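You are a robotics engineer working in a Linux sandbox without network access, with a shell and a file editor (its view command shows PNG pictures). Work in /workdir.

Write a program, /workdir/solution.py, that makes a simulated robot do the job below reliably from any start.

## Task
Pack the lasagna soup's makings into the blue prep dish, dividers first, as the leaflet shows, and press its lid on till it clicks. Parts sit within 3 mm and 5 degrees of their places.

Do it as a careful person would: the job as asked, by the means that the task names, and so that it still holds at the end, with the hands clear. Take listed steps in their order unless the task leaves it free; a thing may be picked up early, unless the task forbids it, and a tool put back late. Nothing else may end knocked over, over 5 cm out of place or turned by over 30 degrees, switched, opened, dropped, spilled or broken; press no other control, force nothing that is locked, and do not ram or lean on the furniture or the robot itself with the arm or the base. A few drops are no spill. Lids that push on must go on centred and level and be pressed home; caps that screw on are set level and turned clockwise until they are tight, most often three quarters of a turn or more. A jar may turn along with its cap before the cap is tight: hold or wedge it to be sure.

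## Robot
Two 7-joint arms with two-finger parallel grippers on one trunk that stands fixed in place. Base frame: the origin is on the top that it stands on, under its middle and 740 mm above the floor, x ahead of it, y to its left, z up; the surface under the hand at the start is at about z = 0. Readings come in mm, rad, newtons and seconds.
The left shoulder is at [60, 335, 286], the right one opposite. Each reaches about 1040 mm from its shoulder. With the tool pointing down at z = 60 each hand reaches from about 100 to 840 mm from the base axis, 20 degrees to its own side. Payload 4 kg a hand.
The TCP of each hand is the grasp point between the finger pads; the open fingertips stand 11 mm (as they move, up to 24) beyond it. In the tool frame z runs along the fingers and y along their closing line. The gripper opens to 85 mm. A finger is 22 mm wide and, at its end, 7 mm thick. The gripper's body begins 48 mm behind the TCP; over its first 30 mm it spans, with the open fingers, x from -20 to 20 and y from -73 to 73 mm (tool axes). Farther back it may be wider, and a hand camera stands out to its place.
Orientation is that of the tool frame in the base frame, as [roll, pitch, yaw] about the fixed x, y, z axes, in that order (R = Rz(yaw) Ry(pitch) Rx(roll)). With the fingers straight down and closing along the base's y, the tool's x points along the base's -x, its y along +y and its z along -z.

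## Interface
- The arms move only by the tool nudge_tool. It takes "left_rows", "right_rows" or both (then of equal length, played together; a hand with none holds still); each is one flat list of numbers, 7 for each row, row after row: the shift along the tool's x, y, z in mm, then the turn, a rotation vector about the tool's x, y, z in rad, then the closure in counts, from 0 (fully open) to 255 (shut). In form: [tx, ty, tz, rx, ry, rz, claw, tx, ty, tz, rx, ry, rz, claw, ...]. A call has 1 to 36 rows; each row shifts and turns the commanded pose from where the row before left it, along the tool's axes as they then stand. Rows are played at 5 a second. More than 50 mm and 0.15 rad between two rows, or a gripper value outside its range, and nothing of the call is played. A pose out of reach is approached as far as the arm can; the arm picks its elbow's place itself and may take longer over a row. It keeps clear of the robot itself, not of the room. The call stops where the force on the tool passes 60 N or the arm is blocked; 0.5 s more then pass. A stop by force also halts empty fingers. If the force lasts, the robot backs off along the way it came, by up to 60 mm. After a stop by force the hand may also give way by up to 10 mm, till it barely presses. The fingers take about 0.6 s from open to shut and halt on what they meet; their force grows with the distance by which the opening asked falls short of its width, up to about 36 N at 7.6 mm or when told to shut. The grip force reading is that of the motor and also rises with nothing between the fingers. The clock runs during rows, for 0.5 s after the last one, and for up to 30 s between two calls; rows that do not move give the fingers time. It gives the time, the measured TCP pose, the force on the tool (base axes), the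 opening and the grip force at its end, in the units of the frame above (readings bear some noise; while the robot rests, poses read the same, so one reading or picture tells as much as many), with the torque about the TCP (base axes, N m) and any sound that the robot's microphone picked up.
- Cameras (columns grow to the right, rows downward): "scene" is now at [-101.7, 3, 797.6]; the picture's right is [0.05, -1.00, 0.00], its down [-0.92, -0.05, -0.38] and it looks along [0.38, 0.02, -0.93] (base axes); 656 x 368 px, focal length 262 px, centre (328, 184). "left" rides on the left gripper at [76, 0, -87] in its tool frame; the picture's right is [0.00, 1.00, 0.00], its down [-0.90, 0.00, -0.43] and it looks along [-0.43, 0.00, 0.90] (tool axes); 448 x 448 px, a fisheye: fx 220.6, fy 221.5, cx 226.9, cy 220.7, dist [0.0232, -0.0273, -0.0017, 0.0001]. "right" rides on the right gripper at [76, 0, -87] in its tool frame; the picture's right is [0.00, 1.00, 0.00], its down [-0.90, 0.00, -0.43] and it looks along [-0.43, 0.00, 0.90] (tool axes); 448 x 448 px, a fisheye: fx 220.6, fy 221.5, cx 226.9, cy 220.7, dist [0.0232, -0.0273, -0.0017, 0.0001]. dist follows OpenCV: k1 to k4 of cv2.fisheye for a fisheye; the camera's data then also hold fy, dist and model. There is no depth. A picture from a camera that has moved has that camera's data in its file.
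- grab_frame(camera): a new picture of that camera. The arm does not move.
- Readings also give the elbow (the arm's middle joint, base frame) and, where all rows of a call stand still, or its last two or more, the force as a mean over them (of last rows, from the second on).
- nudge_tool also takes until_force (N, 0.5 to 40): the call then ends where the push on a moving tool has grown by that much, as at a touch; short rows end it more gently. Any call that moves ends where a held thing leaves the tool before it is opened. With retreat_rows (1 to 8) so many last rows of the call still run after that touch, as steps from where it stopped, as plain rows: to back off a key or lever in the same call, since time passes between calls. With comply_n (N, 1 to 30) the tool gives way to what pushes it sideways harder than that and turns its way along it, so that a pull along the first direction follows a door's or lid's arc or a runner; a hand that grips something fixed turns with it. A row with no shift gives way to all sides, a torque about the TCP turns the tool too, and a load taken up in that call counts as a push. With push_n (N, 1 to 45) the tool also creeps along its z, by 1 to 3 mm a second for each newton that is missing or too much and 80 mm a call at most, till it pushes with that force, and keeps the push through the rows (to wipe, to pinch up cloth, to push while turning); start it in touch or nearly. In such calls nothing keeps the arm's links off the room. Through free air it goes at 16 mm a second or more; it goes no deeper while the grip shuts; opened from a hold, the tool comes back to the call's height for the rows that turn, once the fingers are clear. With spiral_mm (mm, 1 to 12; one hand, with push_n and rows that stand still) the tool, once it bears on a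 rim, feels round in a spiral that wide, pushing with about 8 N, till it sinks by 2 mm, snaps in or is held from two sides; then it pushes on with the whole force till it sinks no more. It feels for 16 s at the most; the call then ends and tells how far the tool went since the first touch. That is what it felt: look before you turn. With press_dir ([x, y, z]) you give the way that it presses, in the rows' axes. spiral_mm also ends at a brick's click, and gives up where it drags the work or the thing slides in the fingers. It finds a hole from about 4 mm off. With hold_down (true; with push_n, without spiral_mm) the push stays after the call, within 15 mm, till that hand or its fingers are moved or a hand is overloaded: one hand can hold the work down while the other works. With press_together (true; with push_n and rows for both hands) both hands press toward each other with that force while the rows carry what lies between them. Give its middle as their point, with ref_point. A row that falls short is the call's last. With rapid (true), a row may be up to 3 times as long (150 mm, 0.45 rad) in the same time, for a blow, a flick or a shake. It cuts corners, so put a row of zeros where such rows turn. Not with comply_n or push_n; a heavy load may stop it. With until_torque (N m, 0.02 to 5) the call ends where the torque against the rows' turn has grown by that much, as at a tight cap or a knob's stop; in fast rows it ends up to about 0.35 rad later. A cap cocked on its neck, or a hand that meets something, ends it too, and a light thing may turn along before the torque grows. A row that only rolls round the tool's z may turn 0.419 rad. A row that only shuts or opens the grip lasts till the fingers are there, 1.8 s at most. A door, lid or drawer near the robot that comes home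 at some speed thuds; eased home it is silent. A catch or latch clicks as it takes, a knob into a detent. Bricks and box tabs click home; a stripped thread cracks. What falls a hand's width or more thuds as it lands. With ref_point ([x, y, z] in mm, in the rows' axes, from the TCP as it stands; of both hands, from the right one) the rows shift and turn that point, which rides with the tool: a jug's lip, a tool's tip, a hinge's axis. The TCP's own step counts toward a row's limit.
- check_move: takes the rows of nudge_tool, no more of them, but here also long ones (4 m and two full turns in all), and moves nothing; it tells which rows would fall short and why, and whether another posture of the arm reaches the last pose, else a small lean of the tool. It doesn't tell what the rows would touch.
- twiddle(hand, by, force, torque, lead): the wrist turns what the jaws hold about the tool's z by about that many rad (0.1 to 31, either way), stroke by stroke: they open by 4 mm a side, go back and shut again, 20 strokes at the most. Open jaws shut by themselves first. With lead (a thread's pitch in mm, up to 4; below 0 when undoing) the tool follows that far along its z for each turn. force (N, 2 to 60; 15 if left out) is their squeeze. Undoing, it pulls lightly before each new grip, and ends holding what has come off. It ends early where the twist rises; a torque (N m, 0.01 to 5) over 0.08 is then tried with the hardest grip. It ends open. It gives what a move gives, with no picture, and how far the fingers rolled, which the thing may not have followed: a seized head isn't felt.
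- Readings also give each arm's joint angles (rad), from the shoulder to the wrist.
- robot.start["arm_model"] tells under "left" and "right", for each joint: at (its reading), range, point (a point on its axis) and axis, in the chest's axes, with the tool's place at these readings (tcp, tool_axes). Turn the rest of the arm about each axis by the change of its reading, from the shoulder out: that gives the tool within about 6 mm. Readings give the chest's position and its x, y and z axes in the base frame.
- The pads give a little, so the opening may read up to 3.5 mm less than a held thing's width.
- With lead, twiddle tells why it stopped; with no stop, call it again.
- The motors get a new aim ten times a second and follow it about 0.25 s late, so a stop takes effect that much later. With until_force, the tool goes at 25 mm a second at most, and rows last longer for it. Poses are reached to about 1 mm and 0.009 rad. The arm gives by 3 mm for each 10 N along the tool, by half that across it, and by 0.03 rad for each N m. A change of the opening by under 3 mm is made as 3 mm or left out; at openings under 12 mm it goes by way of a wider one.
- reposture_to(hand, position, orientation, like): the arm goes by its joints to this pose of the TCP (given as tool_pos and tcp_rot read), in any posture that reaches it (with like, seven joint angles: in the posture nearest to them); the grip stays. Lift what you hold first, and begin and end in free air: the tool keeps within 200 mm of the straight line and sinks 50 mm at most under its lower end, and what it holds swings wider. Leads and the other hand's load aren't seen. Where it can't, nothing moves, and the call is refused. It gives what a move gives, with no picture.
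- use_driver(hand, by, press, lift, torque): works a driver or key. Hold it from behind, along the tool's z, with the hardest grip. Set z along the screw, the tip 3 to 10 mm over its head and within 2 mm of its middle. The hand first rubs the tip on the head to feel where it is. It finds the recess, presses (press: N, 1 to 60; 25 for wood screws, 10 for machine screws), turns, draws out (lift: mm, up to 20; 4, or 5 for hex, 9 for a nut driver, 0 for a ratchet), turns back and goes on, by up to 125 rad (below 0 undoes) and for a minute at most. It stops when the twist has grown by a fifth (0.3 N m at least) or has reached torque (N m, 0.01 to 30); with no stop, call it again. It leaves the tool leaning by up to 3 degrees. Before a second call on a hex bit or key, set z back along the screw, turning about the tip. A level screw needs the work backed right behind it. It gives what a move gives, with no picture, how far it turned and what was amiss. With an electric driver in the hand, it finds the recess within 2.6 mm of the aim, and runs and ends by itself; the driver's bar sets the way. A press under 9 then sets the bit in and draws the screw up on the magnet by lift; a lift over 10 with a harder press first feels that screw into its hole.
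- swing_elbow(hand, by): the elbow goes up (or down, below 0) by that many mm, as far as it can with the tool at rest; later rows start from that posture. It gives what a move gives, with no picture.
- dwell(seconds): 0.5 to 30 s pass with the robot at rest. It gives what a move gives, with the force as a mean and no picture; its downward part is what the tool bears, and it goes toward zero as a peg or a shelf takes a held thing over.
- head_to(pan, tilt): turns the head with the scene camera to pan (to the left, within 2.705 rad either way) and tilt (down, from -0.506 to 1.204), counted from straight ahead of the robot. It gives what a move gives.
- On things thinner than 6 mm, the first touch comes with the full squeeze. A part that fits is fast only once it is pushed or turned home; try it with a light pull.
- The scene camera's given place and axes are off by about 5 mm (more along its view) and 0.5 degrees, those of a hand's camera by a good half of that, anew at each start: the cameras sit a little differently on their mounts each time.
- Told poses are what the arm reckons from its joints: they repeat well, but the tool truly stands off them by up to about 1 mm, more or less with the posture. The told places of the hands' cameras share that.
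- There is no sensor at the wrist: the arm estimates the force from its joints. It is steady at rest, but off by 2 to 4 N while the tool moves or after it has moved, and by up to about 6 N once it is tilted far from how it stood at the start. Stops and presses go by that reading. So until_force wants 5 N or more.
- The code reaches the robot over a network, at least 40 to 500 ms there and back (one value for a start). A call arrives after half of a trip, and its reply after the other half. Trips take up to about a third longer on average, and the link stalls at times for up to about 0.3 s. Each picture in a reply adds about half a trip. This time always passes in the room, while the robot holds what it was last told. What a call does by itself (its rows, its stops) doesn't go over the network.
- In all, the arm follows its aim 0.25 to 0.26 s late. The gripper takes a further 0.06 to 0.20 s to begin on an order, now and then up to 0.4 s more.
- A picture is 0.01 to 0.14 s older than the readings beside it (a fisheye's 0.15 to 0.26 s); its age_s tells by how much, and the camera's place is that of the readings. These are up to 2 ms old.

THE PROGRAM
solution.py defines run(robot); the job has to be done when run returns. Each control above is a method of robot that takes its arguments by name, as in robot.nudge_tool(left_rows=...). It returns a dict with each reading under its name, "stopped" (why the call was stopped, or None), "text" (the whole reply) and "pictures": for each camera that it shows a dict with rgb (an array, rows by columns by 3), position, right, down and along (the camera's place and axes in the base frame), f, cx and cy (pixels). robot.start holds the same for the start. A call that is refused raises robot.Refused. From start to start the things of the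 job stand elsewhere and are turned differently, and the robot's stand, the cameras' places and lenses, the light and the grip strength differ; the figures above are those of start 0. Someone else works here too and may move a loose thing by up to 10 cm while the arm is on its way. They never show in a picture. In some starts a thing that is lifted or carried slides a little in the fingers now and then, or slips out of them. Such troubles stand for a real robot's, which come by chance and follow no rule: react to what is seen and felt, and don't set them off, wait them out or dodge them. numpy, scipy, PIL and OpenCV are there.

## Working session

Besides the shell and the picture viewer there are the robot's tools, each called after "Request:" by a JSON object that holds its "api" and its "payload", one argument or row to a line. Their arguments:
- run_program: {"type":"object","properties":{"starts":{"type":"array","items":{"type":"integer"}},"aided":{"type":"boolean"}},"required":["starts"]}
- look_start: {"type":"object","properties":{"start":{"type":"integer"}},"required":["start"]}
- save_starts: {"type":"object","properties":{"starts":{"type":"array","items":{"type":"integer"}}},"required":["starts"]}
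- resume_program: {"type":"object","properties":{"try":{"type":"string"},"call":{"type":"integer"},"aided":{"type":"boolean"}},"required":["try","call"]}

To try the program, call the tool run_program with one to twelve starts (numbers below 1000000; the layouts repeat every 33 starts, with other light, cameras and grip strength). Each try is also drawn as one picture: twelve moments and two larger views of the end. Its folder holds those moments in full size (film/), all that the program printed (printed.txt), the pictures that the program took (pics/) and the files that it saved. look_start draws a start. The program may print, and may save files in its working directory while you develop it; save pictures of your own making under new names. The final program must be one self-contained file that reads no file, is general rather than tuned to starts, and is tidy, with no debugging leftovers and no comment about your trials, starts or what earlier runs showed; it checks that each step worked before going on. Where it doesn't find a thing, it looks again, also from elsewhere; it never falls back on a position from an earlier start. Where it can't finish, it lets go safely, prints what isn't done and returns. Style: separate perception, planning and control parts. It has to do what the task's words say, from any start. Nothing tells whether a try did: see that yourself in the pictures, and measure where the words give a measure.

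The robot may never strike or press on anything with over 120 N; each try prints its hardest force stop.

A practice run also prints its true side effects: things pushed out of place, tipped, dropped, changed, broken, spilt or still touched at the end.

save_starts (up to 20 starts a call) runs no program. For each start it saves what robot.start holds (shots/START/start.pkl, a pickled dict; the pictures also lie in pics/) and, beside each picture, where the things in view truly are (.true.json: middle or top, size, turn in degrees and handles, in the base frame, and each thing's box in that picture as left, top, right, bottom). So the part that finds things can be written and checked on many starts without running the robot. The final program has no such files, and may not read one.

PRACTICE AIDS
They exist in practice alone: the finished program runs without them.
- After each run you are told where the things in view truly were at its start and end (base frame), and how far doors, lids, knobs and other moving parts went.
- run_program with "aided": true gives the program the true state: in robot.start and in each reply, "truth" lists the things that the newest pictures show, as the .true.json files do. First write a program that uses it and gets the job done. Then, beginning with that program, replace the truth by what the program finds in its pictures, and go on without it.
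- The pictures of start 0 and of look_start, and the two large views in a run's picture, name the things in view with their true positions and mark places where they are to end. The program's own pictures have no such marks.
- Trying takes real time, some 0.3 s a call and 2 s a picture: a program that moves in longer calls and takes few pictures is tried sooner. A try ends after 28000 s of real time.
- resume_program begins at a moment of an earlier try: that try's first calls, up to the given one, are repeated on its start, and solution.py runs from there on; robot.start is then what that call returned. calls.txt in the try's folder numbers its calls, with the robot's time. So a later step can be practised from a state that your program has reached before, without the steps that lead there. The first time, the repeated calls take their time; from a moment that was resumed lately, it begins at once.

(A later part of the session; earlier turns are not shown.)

Request:
{"api": "run_program", "payload": {
  "starts": [41,42,44,46,47,48],
  "aided": true
}}

```text
start 41: the program ran to its end; ended at 433 s after 283 calls; force stops 0; side effects: none; picture: runs/042_start41/film.png
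truly, at the start (base frame, mm): prep dish middle [334.0, -17.0, 29.0], turned 108.0 degrees; long divider middle [196.0, -303.0, 30.0], turned -80.0 degrees; short divider middle [149.0, -312.0, 30.0], turned -80.0 degrees; browned sausage middle [439.0, 292.0, 19.0], turned -103.0 degrees; browned sausage middle [487.0, 278.0, 19.0], turned -108.0 degrees; lasagna noodle bundle middle [180.0, 289.0, 13.0], turned 115.0 degrees; onion tub middle [154.0, 85.0, 21.0], turned -17.0 degrees; spinach tub middle [285.0, 206.0, 21.0], turned -144.0 degrees; dish lid middle [418.0, -444.0, 17.0], turned -175.0 degrees; leaflet middle [615.0, -83.0, 133.0], turned -83.0 degrees; oblong plate middle [463.0, 285.0, 6.0], turned -106.0 degrees
truly, at the end (base frame, mm): prep dish middle [334.0, -17.0, 29.0], turned 108.0 degrees; long divider middle [335.0, -18.0, 30.0], turned 108.0 degrees; short divider middle [325.0, 11.0, 30.0], turned -162.0 degrees; browned sausage middle [325.0, -59.0, 20.0], turned -72.0 degrees; browned sausage middle [295.0, -70.0, 20.0], turned 108.0 degrees; lasagna noodle bundle middle [382.0, -42.0, 19.0], turned 108.0 degrees; onion tub middle [278.0, 36.0, 27.0], turned -16.0 degrees; spinach tub middle [349.0, 59.0, 27.0], turned 162.0 degrees; dish lid middle [334.0, -17.0, 67.0], turned -72.0 degrees; leaflet middle [622.0, -81.0, 133.0], turned -81.0 degrees; divider holder middle [172.0, -307.0, 10.0], turned -80.0 degrees; oblong plate middle [463.0, 285.0, 6.0], turned -106.0 degrees
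  > square long divider call 30
   eyes measure onion tub -> None pic 32
   heard thud call 236
  DROP lid at dish [-266.  -16.  173.] call 239
lid: induced
  > found lid at [ 393. -271.   16.] tilt 0 (true [-0. -0.  0.] tilt 0) pic 50
All is packed and the lid is on.
TRUE long(-1.3,-0.6,0|0,0) shor(-0.1,0.6,0|0,0) saus(-0.4,-0.5,0|0,0) saus(0.8,-0.5,0|0,0) nood(-0.6,0.1,0|0,0) onio(0.6,-1.0,0|0,0) spin(-0.1,0.4,0|0,0) lid(0.0,0.0,0|0,0)
cpu 31 pics 56

start 42: the program ran to its end; ended at 445 s after 245 calls; force stops 0; side effects: none; picture: runs/042_start42/film.png
truly, at the start (base frame, mm): prep dish middle [271.0, 12.0, 29.0], turned -100.0 degrees; long divider middle [257.0, -256.0, 30.0], turned -56.0 degrees; short divider middle [218.0, -283.0, 30.0], turned -56.0 degrees; browned sausage middle [434.0, 303.0, 19.0], turned -96.0 degrees; browned sausage middle [484.0, 295.0, 19.0], turned -101.0 degrees; lasagna noodle bundle middle [304.0, 469.0, 13.0], turned -141.0 degrees; onion tub middle [189.0, 337.0, 21.0], turned 178.0 degrees; spinach tub middle [486.0, 60.0, 21.0], turned -29.0 degrees; dish lid middle [555.0, -292.0, 17.0], turned -65.0 degrees; leaflet middle [679.0, 79.0, 133.0], turned -90.0 degrees; oblong plate middle [459.0, 299.0, 6.0], turned -99.0 degrees; divider holder middle [238.0, -269.0, 10.0], turned -56.0 degrees
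truly, at the end (base frame, mm): prep dish middle [271.0, 12.0, 29.0], turned -100.0 degrees; long divider middle [271.0, 13.0, 30.0], turned -100.0 degrees; short divider middle [262.0, -153.0, 2.0], turned -10.0 degrees; browned sausage middle [434.0, 303.0, 19.0], turned -96.0 degrees; browned sausage middle [484.0, 295.0, 19.0], turned -101.0 degrees; lasagna noodle bundle middle [304.0, 469.0, 13.0], turned -141.0 degrees; onion tub middle [189.0, 337.0, 21.0], turned 178.0 degrees; spinach tub middle [486.0, 60.0, 21.0], turned -29.0 degrees; dish lid middle [555.0, -292.0, 17.0], turned -65.0 degrees; divider holder middle [238.0, -269.0, 10.0], turned -56.0 degrees
0.] yaw 0 wall 0 call 88
short divider: there was no room for the fingers
  > found short divider at [ 262. -150.    2.] tilt 90 (true [-1. -1.  0.] tilt 90) pic 20
  > rescue short divider at [ 262. -150.    2.] tilt 90 (true [-1. -1.  0.] tilt 90) call 109
  > drag short divider by [ 0. -0.] yaw 0 wall 0 call 109
short divider: there was no room for the fingers
  > found short divider at [ 262. -150.    2.] tilt 90 (true [-0. -1.  0.] tilt 90) pic 24
  > rescue short divider at [ 262. -150.    2.] tilt 90 (true [-0. -1.  0.] tilt 90) call 130
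  > drag short divider by [ 0. -0.] yaw 0 wall 0 call 130
short divider: there was no room for the fingers
  > found short divider at [ 262. -150.    2.] tilt 90 (true [-0. -1.  0.] tilt 90) pic 28
  > rescue short divider at [ 262. -150.    2.] tilt 90 (true [-0. -1.  0.] tilt 90) call 151
  > drag short divider by [-0.  0.] yaw 0 wall 0 call 151
short divider: there was no room for the fingers
  > found short divider at [ 263. -151.    2.] tilt 90 (true [-1. -1.  0.] tilt 90) pic 32
  > rescue short divider at [ 263. -151.    2.] tilt 90 (true [-1. -1.  0.] tilt 90) call 172
  > drag short divider by [-0.  0.] yaw 0 wall 0 call 172
short divider: there was no room for the fingers
  > found short divider at [ 262. -152.    2.] tilt 90 (true [-0. -1.  0.] tilt 90) pic 36
  > rescue short divider at [ 262. -152.    2.] tilt 90 (true [-0. -1.  0.] tilt 90) call 193
  > drag short divider by [-0.  0.] yaw 0 wall 0 call 193
short divider: there was no room for the fingers
  > found short divider at [ 262. -152.    2.] tilt 90 (true [-0. -0.  0.] tilt 90) pic 40
  > rescue short divider at [ 262. -152.    2.] tilt 90 (true [-0. -0.  0.] tilt 90) call 214
  > drag short divider by [-0.  0.] yaw 0 wall 0 call 214
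short divider: there was no room for the fingers
  > found short divider at [ 263. -152.    2.] tilt 90 (true [-1. -1.  0.] tilt 90) pic 44
  > rescue short divider at [ 263. -152.    2.] tilt 90 (true [-1. -1.  0.] tilt 90) call 235
  > drag short divider by [ 0. -0.] yaw 0 wall 0 call 235
short divider: there was no room for the fingers
Not finished: too many setbacks with the short divider. Not in place: short divider, first sausage, second sausage, noodle bundle, onion tub, spinach tub, lid.
TRUE long(-1.0,-0.2,0|0,0) shor(19.8,-134.1,-6|0,90) saus(-276.9,56.0,-1|4,0) saus(-276.9,88.0,-1|4,0) nood(-417.8,-8.9,-6|-41,0) onio(-140.5,-388.2,-6|0,0) spin(62.8,278.6,-6|0,0) lid(250.1,332.5,-50|35,0)
cpu 49 pics 45

start 44: the program ran to its end; ended at 391 s after 217 calls; force stops 0; side effects: none; picture: runs/042_start44/film.png
truly, at the start (base frame, mm): prep dish middle [189.0, -36.0, 29.0], turned 77.0 degrees; long divider middle [202.0, -307.0, 30.0], turned -100.0 degrees; short divider middle [155.0, -298.0, 30.0], turned -100.0 degrees; browned sausage middle [365.0, 374.0, 19.0], turned -111.0 degrees; browned sausage middle [410.0, 354.0, 19.0], turned -116.0 degrees; lasagna noodle bundle middle [147.0, 143.0, 13.0], turned -176.0 degrees; onion tub middle [240.0, 297.0, 21.0], turned 104.0 degrees; spinach tub middle [291.0, 195.0, 21.0], turned 164.0 degrees; dish lid middle [368.0, -348.0, 17.0], turned 98.0 degrees; oblong plate middle [388.0, 364.0, 6.0], turned -114.0 degrees; leaflet middle [627.0, -49.0, 133.0], turned -92.0 degrees; divider holder middle [179.0, -302.0, 10.0], turned -100.0 degrees
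truly, at the end (base frame, mm): prep dish middle [189.0, -36.0, 29.0], turned 77.0 degrees; long divider middle [200.0, -72.0, 39.0], turned 59.0 degrees; short divider middle [155.0, -298.0, 30.0], turned -100.0 degrees; browned sausage middle [365.0, 374.0, 19.0], turned -111.0 degrees; browned sausage middle [410.0, 354.0, 19.0], turned -116.0 degrees; lasagna noodle bundle middle [147.0, 143.0, 13.0], turned -176.0 degrees; onion tub middle [240.0, 297.0, 21.0], turned 104.0 degrees; spinach tub middle [291.0, 195.0, 21.0], turned 164.0 degrees; dish lid middle [368.0, -348.0, 17.0], turned 98.0 degrees; divider holder middle [179.0, -302.0, 10.0], turned -100.0 degrees
 tilt 97 (true [-0. -0. -0.] tilt 95) in dish [-24.   4.  37.] pic 11
  > rescue long divider at [179. -59.  37.] tilt 97 (true [-0. -0. -0.] tilt 95) in dish [-24.   4.  37.] call 60
long divider: it is not in the fingers
  > found long divider at [181. -61.  37.] tilt 99 (true [-0. -0. -0.] tilt 96) in dish [-26.   2.  37.] pic 15
  > rescue long divider at [181. -61.  37.] tilt 99 (true [-0. -0. -0.] tilt 96) in dish [-26.   2.  37.] call 81
long divider: it is not in the fingers
  > found long divider at [183. -62.  38.] tilt 101 (true [-0. -1. -1.] tilt 98) in dish [-27.  -0.  38.] pic 19
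  > rescue long divider at [183. -62.  38.] tilt 101 (true [-0. -1. -1.] tilt 98) in dish [-27.  -0.  38.] call 102
long divider: it is not in the fingers
  > found long divider at [187. -64.  38.] tilt 100 (true [-0. -1. -1.] tilt 98) in dish [-28.  -5.  38.] pic 23
  > rescue long divider at [187. -64.  38.] tilt 100 (true [-0. -1. -1.] tilt 98) in dish [-28.  -5.  38.] call 123
long divider: it is not in the fingers
  > found long divider at [192. -68.  39.] tilt 100 (true [-1.  0. -1.] tilt 97) in dish [-30.  -9.  39.] pic 27
  > rescue long divider at [192. -68.  39.] tilt 100 (true [-1.  0. -1.] tilt 97) in dish [-30.  -9.  39.] call 144
long divider: it is not in the fingers
  > found long divider at [194. -69.  40.] tilt 100 (true [ 0. -0. -2.] tilt 96) in dish [-31. -12.  40.] pic 31
  > rescue long divider at [194. -69.  40.] tilt 100 (true [ 0. -0. -2.] tilt 96) in dish [-31. -12.  40.] call 165
long divider: it is not in the fingers
  > found long divider at [195. -69.  39.] tilt 100 (true [-0. -1. -1.] tilt 96) in dish [-31. -14.  39.] pic 35
  > rescue long divider at [195. -69.  39.] tilt 100 (true [-0. -1. -1.] tilt 96) in dish [-31. -14.  39.] call 186
long divider: it is not in the fingers
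  > found long divider at [199. -71.  39.] tilt 98 (true [ 0. -0. -1.] tilt 95) in dish [-32. -17.  39.] pic 39
  > rescue long divider at [199. -71.  39.] tilt 98 (true [ 0. -0. -1.] tilt 95) in dish [-32. -17.  39.] call 207
long divider: it is not in the fingers
Not finished: too many setbacks with the long divider. Not in place: long divider, short divider, first sausage, second sausage, noodle bundle, onion tub, spinach tub, lid.
TRUE long(-32.6,-18.8,0|-18,95) shor(-25.8,292.9,0|-87,0) saus(477.1,-133.3,-1|-8,0) saus(477.1,-101.3,-1|-8,0) nood(203.0,119.2,-6|-73,0) onio(198.5,180.4,-6|0,0) spin(120.6,-134.0,-6|0,0) lid(-263.7,-244.6,-50|21,0)
cpu 53 pics 40

start 46: the program ran to its end; ended at 523 s after 253 calls; force stops 0; side effects: none; picture: runs/042_start46/film.png
truly, at the start (base frame, mm): prep dish middle [325.0, -51.0, 29.0], turned -67.0 degrees; long divider middle [228.0, -318.0, 30.0], turned -126.0 degrees; short divider middle [190.0, -290.0, 30.0], turned -126.0 degrees; browned sausage middle [483.0, 284.0, 19.0], turned -54.0 degrees; browned sausage middle [525.0, 311.0, 19.0], turned -59.0 degrees; lasagna noodle bundle middle [276.0, 267.0, 13.0], turned -177.0 degrees; onion tub middle [369.0, 137.0, 21.0], turned -160.0 degrees; spinach tub middle [502.0, 137.0, 21.0], turned -78.0 degrees; dish lid middle [410.0, -369.0, 17.0], turned -97.0 degrees; leaflet middle [668.0, -67.0, 133.0], turned -91.0 degrees; oblong plate middle [504.0, 298.0, 6.0], turned -57.0 degrees; divider holder middle [209.0, -304.0, 10.0], turned -126.0 degrees
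truly, at the end (base frame, mm): prep dish middle [325.0, -51.0, 29.0], turned -67.0 degrees; long divider middle [292.0, -337.0, 2.0], turned -113.0 degrees; short divider middle [189.0, -290.0, 30.0], turned -126.0 degrees; browned sausage middle [483.0, 284.0, 19.0], turned -54.0 degrees; browned sausage middle [525.0, 311.0, 19.0], turned -59.0 degrees; lasagna noodle bundle middle [276.0, 267.0, 13.0], turned -177.0 degrees; onion tub middle [369.0, 137.0, 21.0], turned -160.0 degrees; spinach tub middle [502.0, 137.0, 21.0], turned -78.0 degrees; dish lid middle [419.0, -375.0, 17.0], turned -100.0 degrees; divider holder middle [209.0, -304.0, 10.0], turned -126.0 degrees
r by [  6. -15.] yaw 0 wall 0 call 54
long divider: there was no room for the fingers
  > found long divider at [ 295. -326.    2.] tilt 90 (true [-0. -1.  0.] tilt 90) pic 15
  > rescue long divider at [ 295. -326.    2.] tilt 90 (true [-0. -1.  0.] tilt 90) call 76
  > drag long divider by [-9.  0.] yaw 0 wall 0 call 76
long divider: there was no room for the fingers
  > found long divider at [ 293. -334.    2.] tilt 90 (true [ 0. -1.  0.] tilt 90) pic 19
  > rescue long divider at [ 293. -334.    2.] tilt 90 (true [ 0. -1.  0.] tilt 90) call 101
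  > drag long divider by [0. 0.] yaw 0 wall 0 call 101
long divider: there was no room for the fingers
  > found long divider at [ 293. -334.    2.] tilt 90 (true [-0. -1.  0.] tilt 90) pic 23
  > rescue long divider at [ 293. -334.    2.] tilt 90 (true [-0. -1.  0.] tilt 90) call 129
  > drag long divider by [-0.  3.] yaw 0 wall 0 call 129
long divider: there was no room for the fingers
  > found long divider at [ 289. -333.    2.] tilt 90 (true [ 1. -1.  0.] tilt 90) pic 27
  > rescue long divider at [ 289. -333.    2.] tilt 90 (true [ 1. -1.  0.] tilt 90) call 157
  > drag long divider by [-0. -3.] yaw 0 wall 0 call 157
long divider: there was no room for the fingers
  > found long divider at [ 292. -336.    2.] tilt 90 (true [0. 0. 0.] tilt 90) pic 31
  > rescue long divider at [ 292. -336.    2.] tilt 90 (true [0. 0. 0.] tilt 90) call 185
  > drag long divider by [-0.  0.] yaw 0 wall 0 call 185
long divider: there was no room for the fingers
  > found long divider at [ 292. -336.    2.] tilt 90 (true [ 0. -1.  0.] tilt 90) pic 35
  > rescue long divider at [ 292. -336.    2.] tilt 90 (true [ 0. -1.  0.] tilt 90) call 212
  > drag long divider by [-0. -0.] yaw 0 wall 0 call 212
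long divider: there was no room for the fingers
  > found long divider at [ 291. -336.    2.] tilt 90 (true [ 1. -1.  0.] tilt 90) pic 39
  > rescue long divider at [ 291. -336.    2.] tilt 90 (true [ 1. -1.  0.] tilt 90) call 240
  > drag long divider by [-0.  0.] yaw 0 wall 0 call 240
long divider: there was no room for the fingers
Not finished: too many setbacks with the long divider. Not in place: long divider, short divider, first sausage, second sausage, noodle bundle, onion tub, spinach tub, lid.
TRUE long(250.4,-142.1,-6|-46,90) shor(-218.6,-136.9,0|31,0) saus(-208.6,222.3,-1|13,0) saus(-208.6,254.3,-1|13,0) nood(-273.9,117.1,-6|70,0) onio(-212.0,-104.6,-6|0,0) spin(72.5,315.6,-6|0,0) lid(335.0,-40.1,-50|-33,0)
cpu 54 pics 40

start 47: the program ran to its end; ended at 733 s after 493 calls; force stops 0; side effects: none; picture: runs/042_start47/film.png
truly, at the start (base frame, mm): prep dish middle [410.0, 165.0, 29.0], turned -87.0 degrees; long divider middle [291.0, -213.0, 30.0], turned -102.0 degrees; short divider middle [244.0, -203.0, 30.0], turned -102.0 degrees; browned sausage middle [448.0, 480.0, 19.0], turned -117.0 degrees; browned sausage middle [491.0, 455.0, 19.0], turned -122.0 degrees; lasagna noodle bundle middle [201.0, 402.0, 13.0], turned -2.0 degrees; onion tub middle [234.0, 19.0, 21.0], turned 128.0 degrees; spinach tub middle [190.0, 264.0, 21.0], turned 180.0 degrees; dish lid middle [574.0, -287.0, 17.0], turned 117.0 degrees; divider holder middle [268.0, -208.0, 10.0], turned -102.0 degrees; leaflet middle [632.0, 81.0, 133.0], turned -89.0 degrees; oblong plate middle [469.0, 467.0, 6.0], turned -120.0 degrees
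truly, at the end (base frame, mm): prep dish middle [408.0, 163.0, 29.0], turned -88.0 degrees; long divider middle [408.0, 164.0, 30.0], turned -88.0 degrees; short divider middle [409.0, 133.0, 30.0], turned 2.0 degrees; browned sausage middle [428.0, 203.0, 20.0], turned -89.0 degrees; browned sausage middle [460.0, 203.0, 20.0], turned -88.0 degrees; lasagna noodle bundle middle [369.0, 201.0, 19.0], turned -88.0 degrees; onion tub middle [450.0, 98.0, 27.0], turned 146.0 degrees; spinach tub middle [374.0, 94.0, 27.0], turned 84.0 degrees; dish lid middle [408.0, 163.0, 67.0], turned 92.0 degrees; leaflet middle [632.0, 81.0, 133.0], turned -89.0 degrees; oblong plate middle [469.0, 467.0, 6.0], turned -120.0 degrees; divider holder middle [268.0, -208.0, 10.0], turned -102.0 degrees
  DROP short divider at dish [ 30.  30. 135.] call 54
short divider: induced
  > found short divider at [412. 133.  64.] tilt 8 (true [0. 1. 3.] tilt 8) in dish [30.  2. 64.] pic 12
  > rescue short divider at [412. 133.  64.] tilt 8 (true [0. 1. 3.] tilt 8) in dish [30.  2. 64.] call 69
  > hand_over 0.3 call 75
  DROP second sausage at dish [-44.  22. 135.] call 138
second sausage: induced
   eyes locate second sausage -> None pic 31
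   eyes locate second sausage -> None pic 35
  > found second sausage at [430. 202.  20.] tilt 0 (true [-1.  1.  0.] tilt 0) in dish [-38.  23.  20.] pic 40
  > drag first sausage by [-0.2 -2.2] yaw -1 wall 0 call 198
  > drag first sausage by [-1.2  3.2] yaw -1 wall 0 call 210
  > drag first sausage by [-2.4  0.7] yaw -1 wall 0 call 222
  > drag second sausage by [-1.2  3.3] yaw -4 wall -7 call 233
  > drag second sausage by [-5.   3.6] yaw -1 wall -0 call 253
  > drag second sausage by [ 0.7 -2.5] yaw -3 wall -0 call 266
   eyes measure noodle bundle -> None pic 50
  DROP noodle bundle at dish [-147.  -37.  136.] call 306
noodle bundle: induced
  > found noodle bundle at [352. 334.  13.] tilt 0 (true [1. 0. 0.] tilt 0) pic 57
  DROP spinach tub at dish [  5. -81. 136.] call 387
spinach tub: induced
  > found spinach tub at [268. 153.  24.] tilt 84 (true [0. 0. 1.] tilt 83) pic 73
  > rescue spinach tub at [268. 153.  24.] tilt 84 (true [0. 0. 1.] tilt 83) call 402
All is packed and the lid is on.
TRUE long(-1.0,0.0,0|0,0) shor(-0.0,-0.0,0|0,1) saus(-0.2,-0.6,0|0,0) saus(-1.3,-0.6,0|-1,0) nood(-1.3,0.3,0|0,0) onio(-2.3,0.1,0|0,0) spin(1.0,1.3,0|0,0) lid(0.0,0.0,0|0,0)
cpu 51 pics 88

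start 48: the program ran to its end; ended at 773 s after 450 calls; force stops 0; side effects: none; picture: runs/042_start48/film.png
truly, at the start (base frame, mm): prep dish middle [357.0, 25.0, 29.0], turned -78.0 degrees; long divider middle [171.0, -109.0, 30.0], turned -121.0 degrees; short divider middle [130.0, -84.0, 30.0], turned -121.0 degrees; browned sausage middle [369.0, 343.0, 19.0], turned -101.0 degrees; browned sausage middle [417.0, 331.0, 19.0], turned -106.0 degrees; lasagna noodle bundle middle [178.0, 408.0, 13.0], turned 148.0 degrees; onion tub middle [234.0, 202.0, 21.0], turned 123.0 degrees; spinach tub middle [195.0, 107.0, 21.0], turned 52.0 degrees; dish lid middle [442.0, -287.0, 17.0], turned -88.0 degrees; oblong plate middle [393.0, 337.0, 6.0], turned -104.0 degrees; leaflet middle [625.0, 142.0, 133.0], turned -94.0 degrees; divider holder middle [150.0, -97.0, 10.0], turned -121.0 degrees
truly, at the end (base frame, mm): prep dish middle [357.0, 24.0, 29.0], turned -78.0 degrees; long divider middle [356.0, 24.0, 30.0], turned -78.0 degrees; short divider middle [363.0, -5.0, 30.0], turned 12.0 degrees; browned sausage middle [402.0, 72.0, 20.0], turned -78.0 degrees; browned sausage middle [370.0, 64.0, 20.0], turned -78.0 degrees; lasagna noodle bundle middle [312.0, 53.0, 19.0], turned 102.0 degrees; onion tub middle [407.0, -35.0, 27.0], turned 117.0 degrees; spinach tub middle [334.0, -50.0, 27.0], turned 47.0 degrees; dish lid middle [357.0, 24.0, 67.0], turned -78.0 degrees; divider holder middle [150.0, -97.0, 10.0], turned -121.0 degrees; leaflet middle [625.0, 142.0, 133.0], turned -94.0 degrees; oblong plate middle [393.0, 337.0, 6.0], turned -104.0 degrees
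short divider: it is not in the fingers
  > found short divider at [126. -87.  30.] tilt 0 (true [2. 0. 0.] tilt 0) pic 12
  DROP short divider at dish [ 36. -42. 134.] call 79
short divider: induced
  > found short divider at [348.   8.  57.] tilt 90 (true [-0. -0.  0.] tilt 90) in dish [ 14. -11.  57.] pic 18
  > rescue short divider at [348.   8.  57.] tilt 90 (true [-0. -0.  0.] tilt 90) in dish [ 14. -11.  57.] call 94
  > hand_over 1.6 call 100
  DROP second sausage at dish [-32.  22. 135.] call 170
second sausage: induced
  > found second sausage at [372.  64.  20.] tilt 0 (true [-1.  0.  0.] tilt 0) in dish [-36.  23.  20.] pic 32
  DROP noodle bundle at dish [-96.  -7. 143.] call 212
noodle bundle: induced
  > found noodle bundle at [313. 151.  52.] tilt 48 (true [-0.  1. -1.] tilt 48) pic 40
  > rescue noodle bundle at [313. 151.  52.] tilt 48 (true [-0.  1. -1.] tilt 48) call 227
  > drag noodle bundle by [ 3.3 -0.1] yaw 0 wall 0 call 263
  DROP onion tub at dish [ 15.  31. 135.] call 287
onion tub: induced
  > found onion tub at [392.  41.  56.] tilt 81 (true [-0.  0.  0.] tilt 82) in dish [-9. 38. 56.] pic 52
  > rescue onion tub at [392.  41.  56.] tilt 81 (true [-0.  0.  0.] tilt 82) in dish [-9. 38. 56.] call 302
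  > found onion tub at [345. 217.  21.] tilt 0 (true [-0.  0.  0.] tilt 0) pic 56
  DROP lid at dish [ 41.  18. 136.] call 392
lid: induced
  > found lid at [383. -14.  73.] tilt 4 (true [-0.  1.  0.] tilt 4) in dish [42. 19. 73.] pic 73
  > rescue lid at [383. -14.  73.] tilt 4 (true [-0.  1.  0.] tilt 4) in dish [42. 19. 73.] call 407
All is packed and the lid is on.
TRUE long(-0.2,-1.0,0|0,0) shor(-0.2,0.4,0|0,0) saus(0.4,-0.0,0|0,0) saus(1.6,-1.0,0|0,0) nood(0.3,0.0,0|0,0) onio(1.0,-0.9,0|0,0) spin(-0.2,0.4,0|0,0) lid(-0.0,0.0,0|0,0)
cpu 54 pics 79
```

```bash
cd /workdir; ls src dev; wc -l src/*; cat dev/mk.sh dev/ed.py dev/drop.py
```

```text
dev:
cal006.pkl
col.py
data.py
dishcal.py
drags.py
drop.py
dropstat.py
ds.py
ed.py
explore_base.py
fcal.py
fing.py
goon.py
gripmask.pkl
lay.py
leaf.py
leaf2.py
leafmean.npy
lf.py
loc.py
m2.py
meas.py
mk.sh
mks.sh
plantest.py
pre.py
pv.py
rec.py
s1.py
s10.py
s11.py
s12.py
s13.py
s14.py
s15.py
s16.py
s17.py
s18.py
s2.py
s3.py
s4.py
s5.py
s6.py
s7.py
s8.py
s9.py
slides.py
slips.py
state.py
stub.py
t1.py
tk.py
trace.py
v1.py
v2.py
v3.py
v4.py
v5.py
v6.py
v7.py
x1.py
x10.py
x11.py
x12.py
x13.py
x2.py
x3.py
x4.py
x5.py
x6.py
x7.py
x8.py
x9.py
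xlib.py

src:
a_geometry.py
b_things.py
c_camera.py
d_eyes.py
d_looks.py
e_arm.py
f_plan.py
g_control.py
h_job.py
   157 src/a_geometry.py
   158 src/b_things.py
   298 src/c_camera.py
   248 src/d_eyes.py
   214 src/d_looks.py
   112 src/e_arm.py
   338 src/f_plan.py
   119 src/g_control.py
   504 src/h_job.py
  2148 total
#!/bin/bash
# usage: mk.sh [extra dev files...]  (no args: with recorder;  "final": clean)
cd /workdir
S="src/a_geometry.py src/b_things.py src/c_camera.py src/d_looks.py src/d_eyes.py src/e_arm.py src/f_plan.py src/g_control.py src/h_job.py"
if [ "$1" = final ]; then cat $S > solution.py; else cat $S dev/rec.py "$@" > solution.py; fi
python -c "import ast,sys; ast.parse(open('solution.py').read())" && python -m pyflakes solution.py 2>/dev/null | head; wc -l solution.py
def sub(f,a,b):
    f='/workdir/src/'+f+'.py'; s=open(f).read(); assert s.count(a)==1,(f,a,s.count(a)); open(f,'w').write(s.replace(a,b))
def cut(f,a,b,new=''):
    f='/workdir/src/'+f+'.py'; s=open(f).read(); i=s.index(a); j=s.index(b,i) if b else len(s); open(f,'w').write(s[:i]+new+s[j:])

# ---- practice only: let go of things on their way
DROP=dict(long=.7,short=.7,sausage=.6,noodles=.7,onion=.6,spinach=.6,lid=.6)
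_swing=Body.swing; _carry=Job.carry; _fetch=Job.fetch
ARMED=[None]; DONE=set(); RNG=[]
def fetch(self,part):
    _fetch(self,part)
    if not RNG: RNG.append(np.random.default_rng(int(REC.start['pictures']['scene']['rgb'].sum())))
    if part.name not in DONE:
        DONE.add(part.name)
        if RNG[0].random()<DROP[part.shape]: ARMED[0]=part
Job.fetch=fetch
def swing(self,hand,posture):
    J=REC.job
    if ARMED[0] is not None and J.load and J.load.hand==hand:
        part,ARMED[0]=ARMED[0],None; f=min(RNG[0].uniform(.55,1.03),1); q=self.posture(hand)
        _swing(self,hand,q+f*(posture-q)); o=self.opening[hand]
        self.grip(hand,min(self.gap(hand)+25,85)); self.settle(); self.grip(hand,o); self.settle()
        D=true_poses(REC.truth,J.kit.dish); c=moved(inverse(J.kit.dish.pose),self.tool(hand)[:3,3])
        print('  DROP',part.name,'at dish',c.round(),'call',len(REC.calls))
        raise Setback('induced')
    return _swing(self,hand,posture)
Body.swing=swing
```

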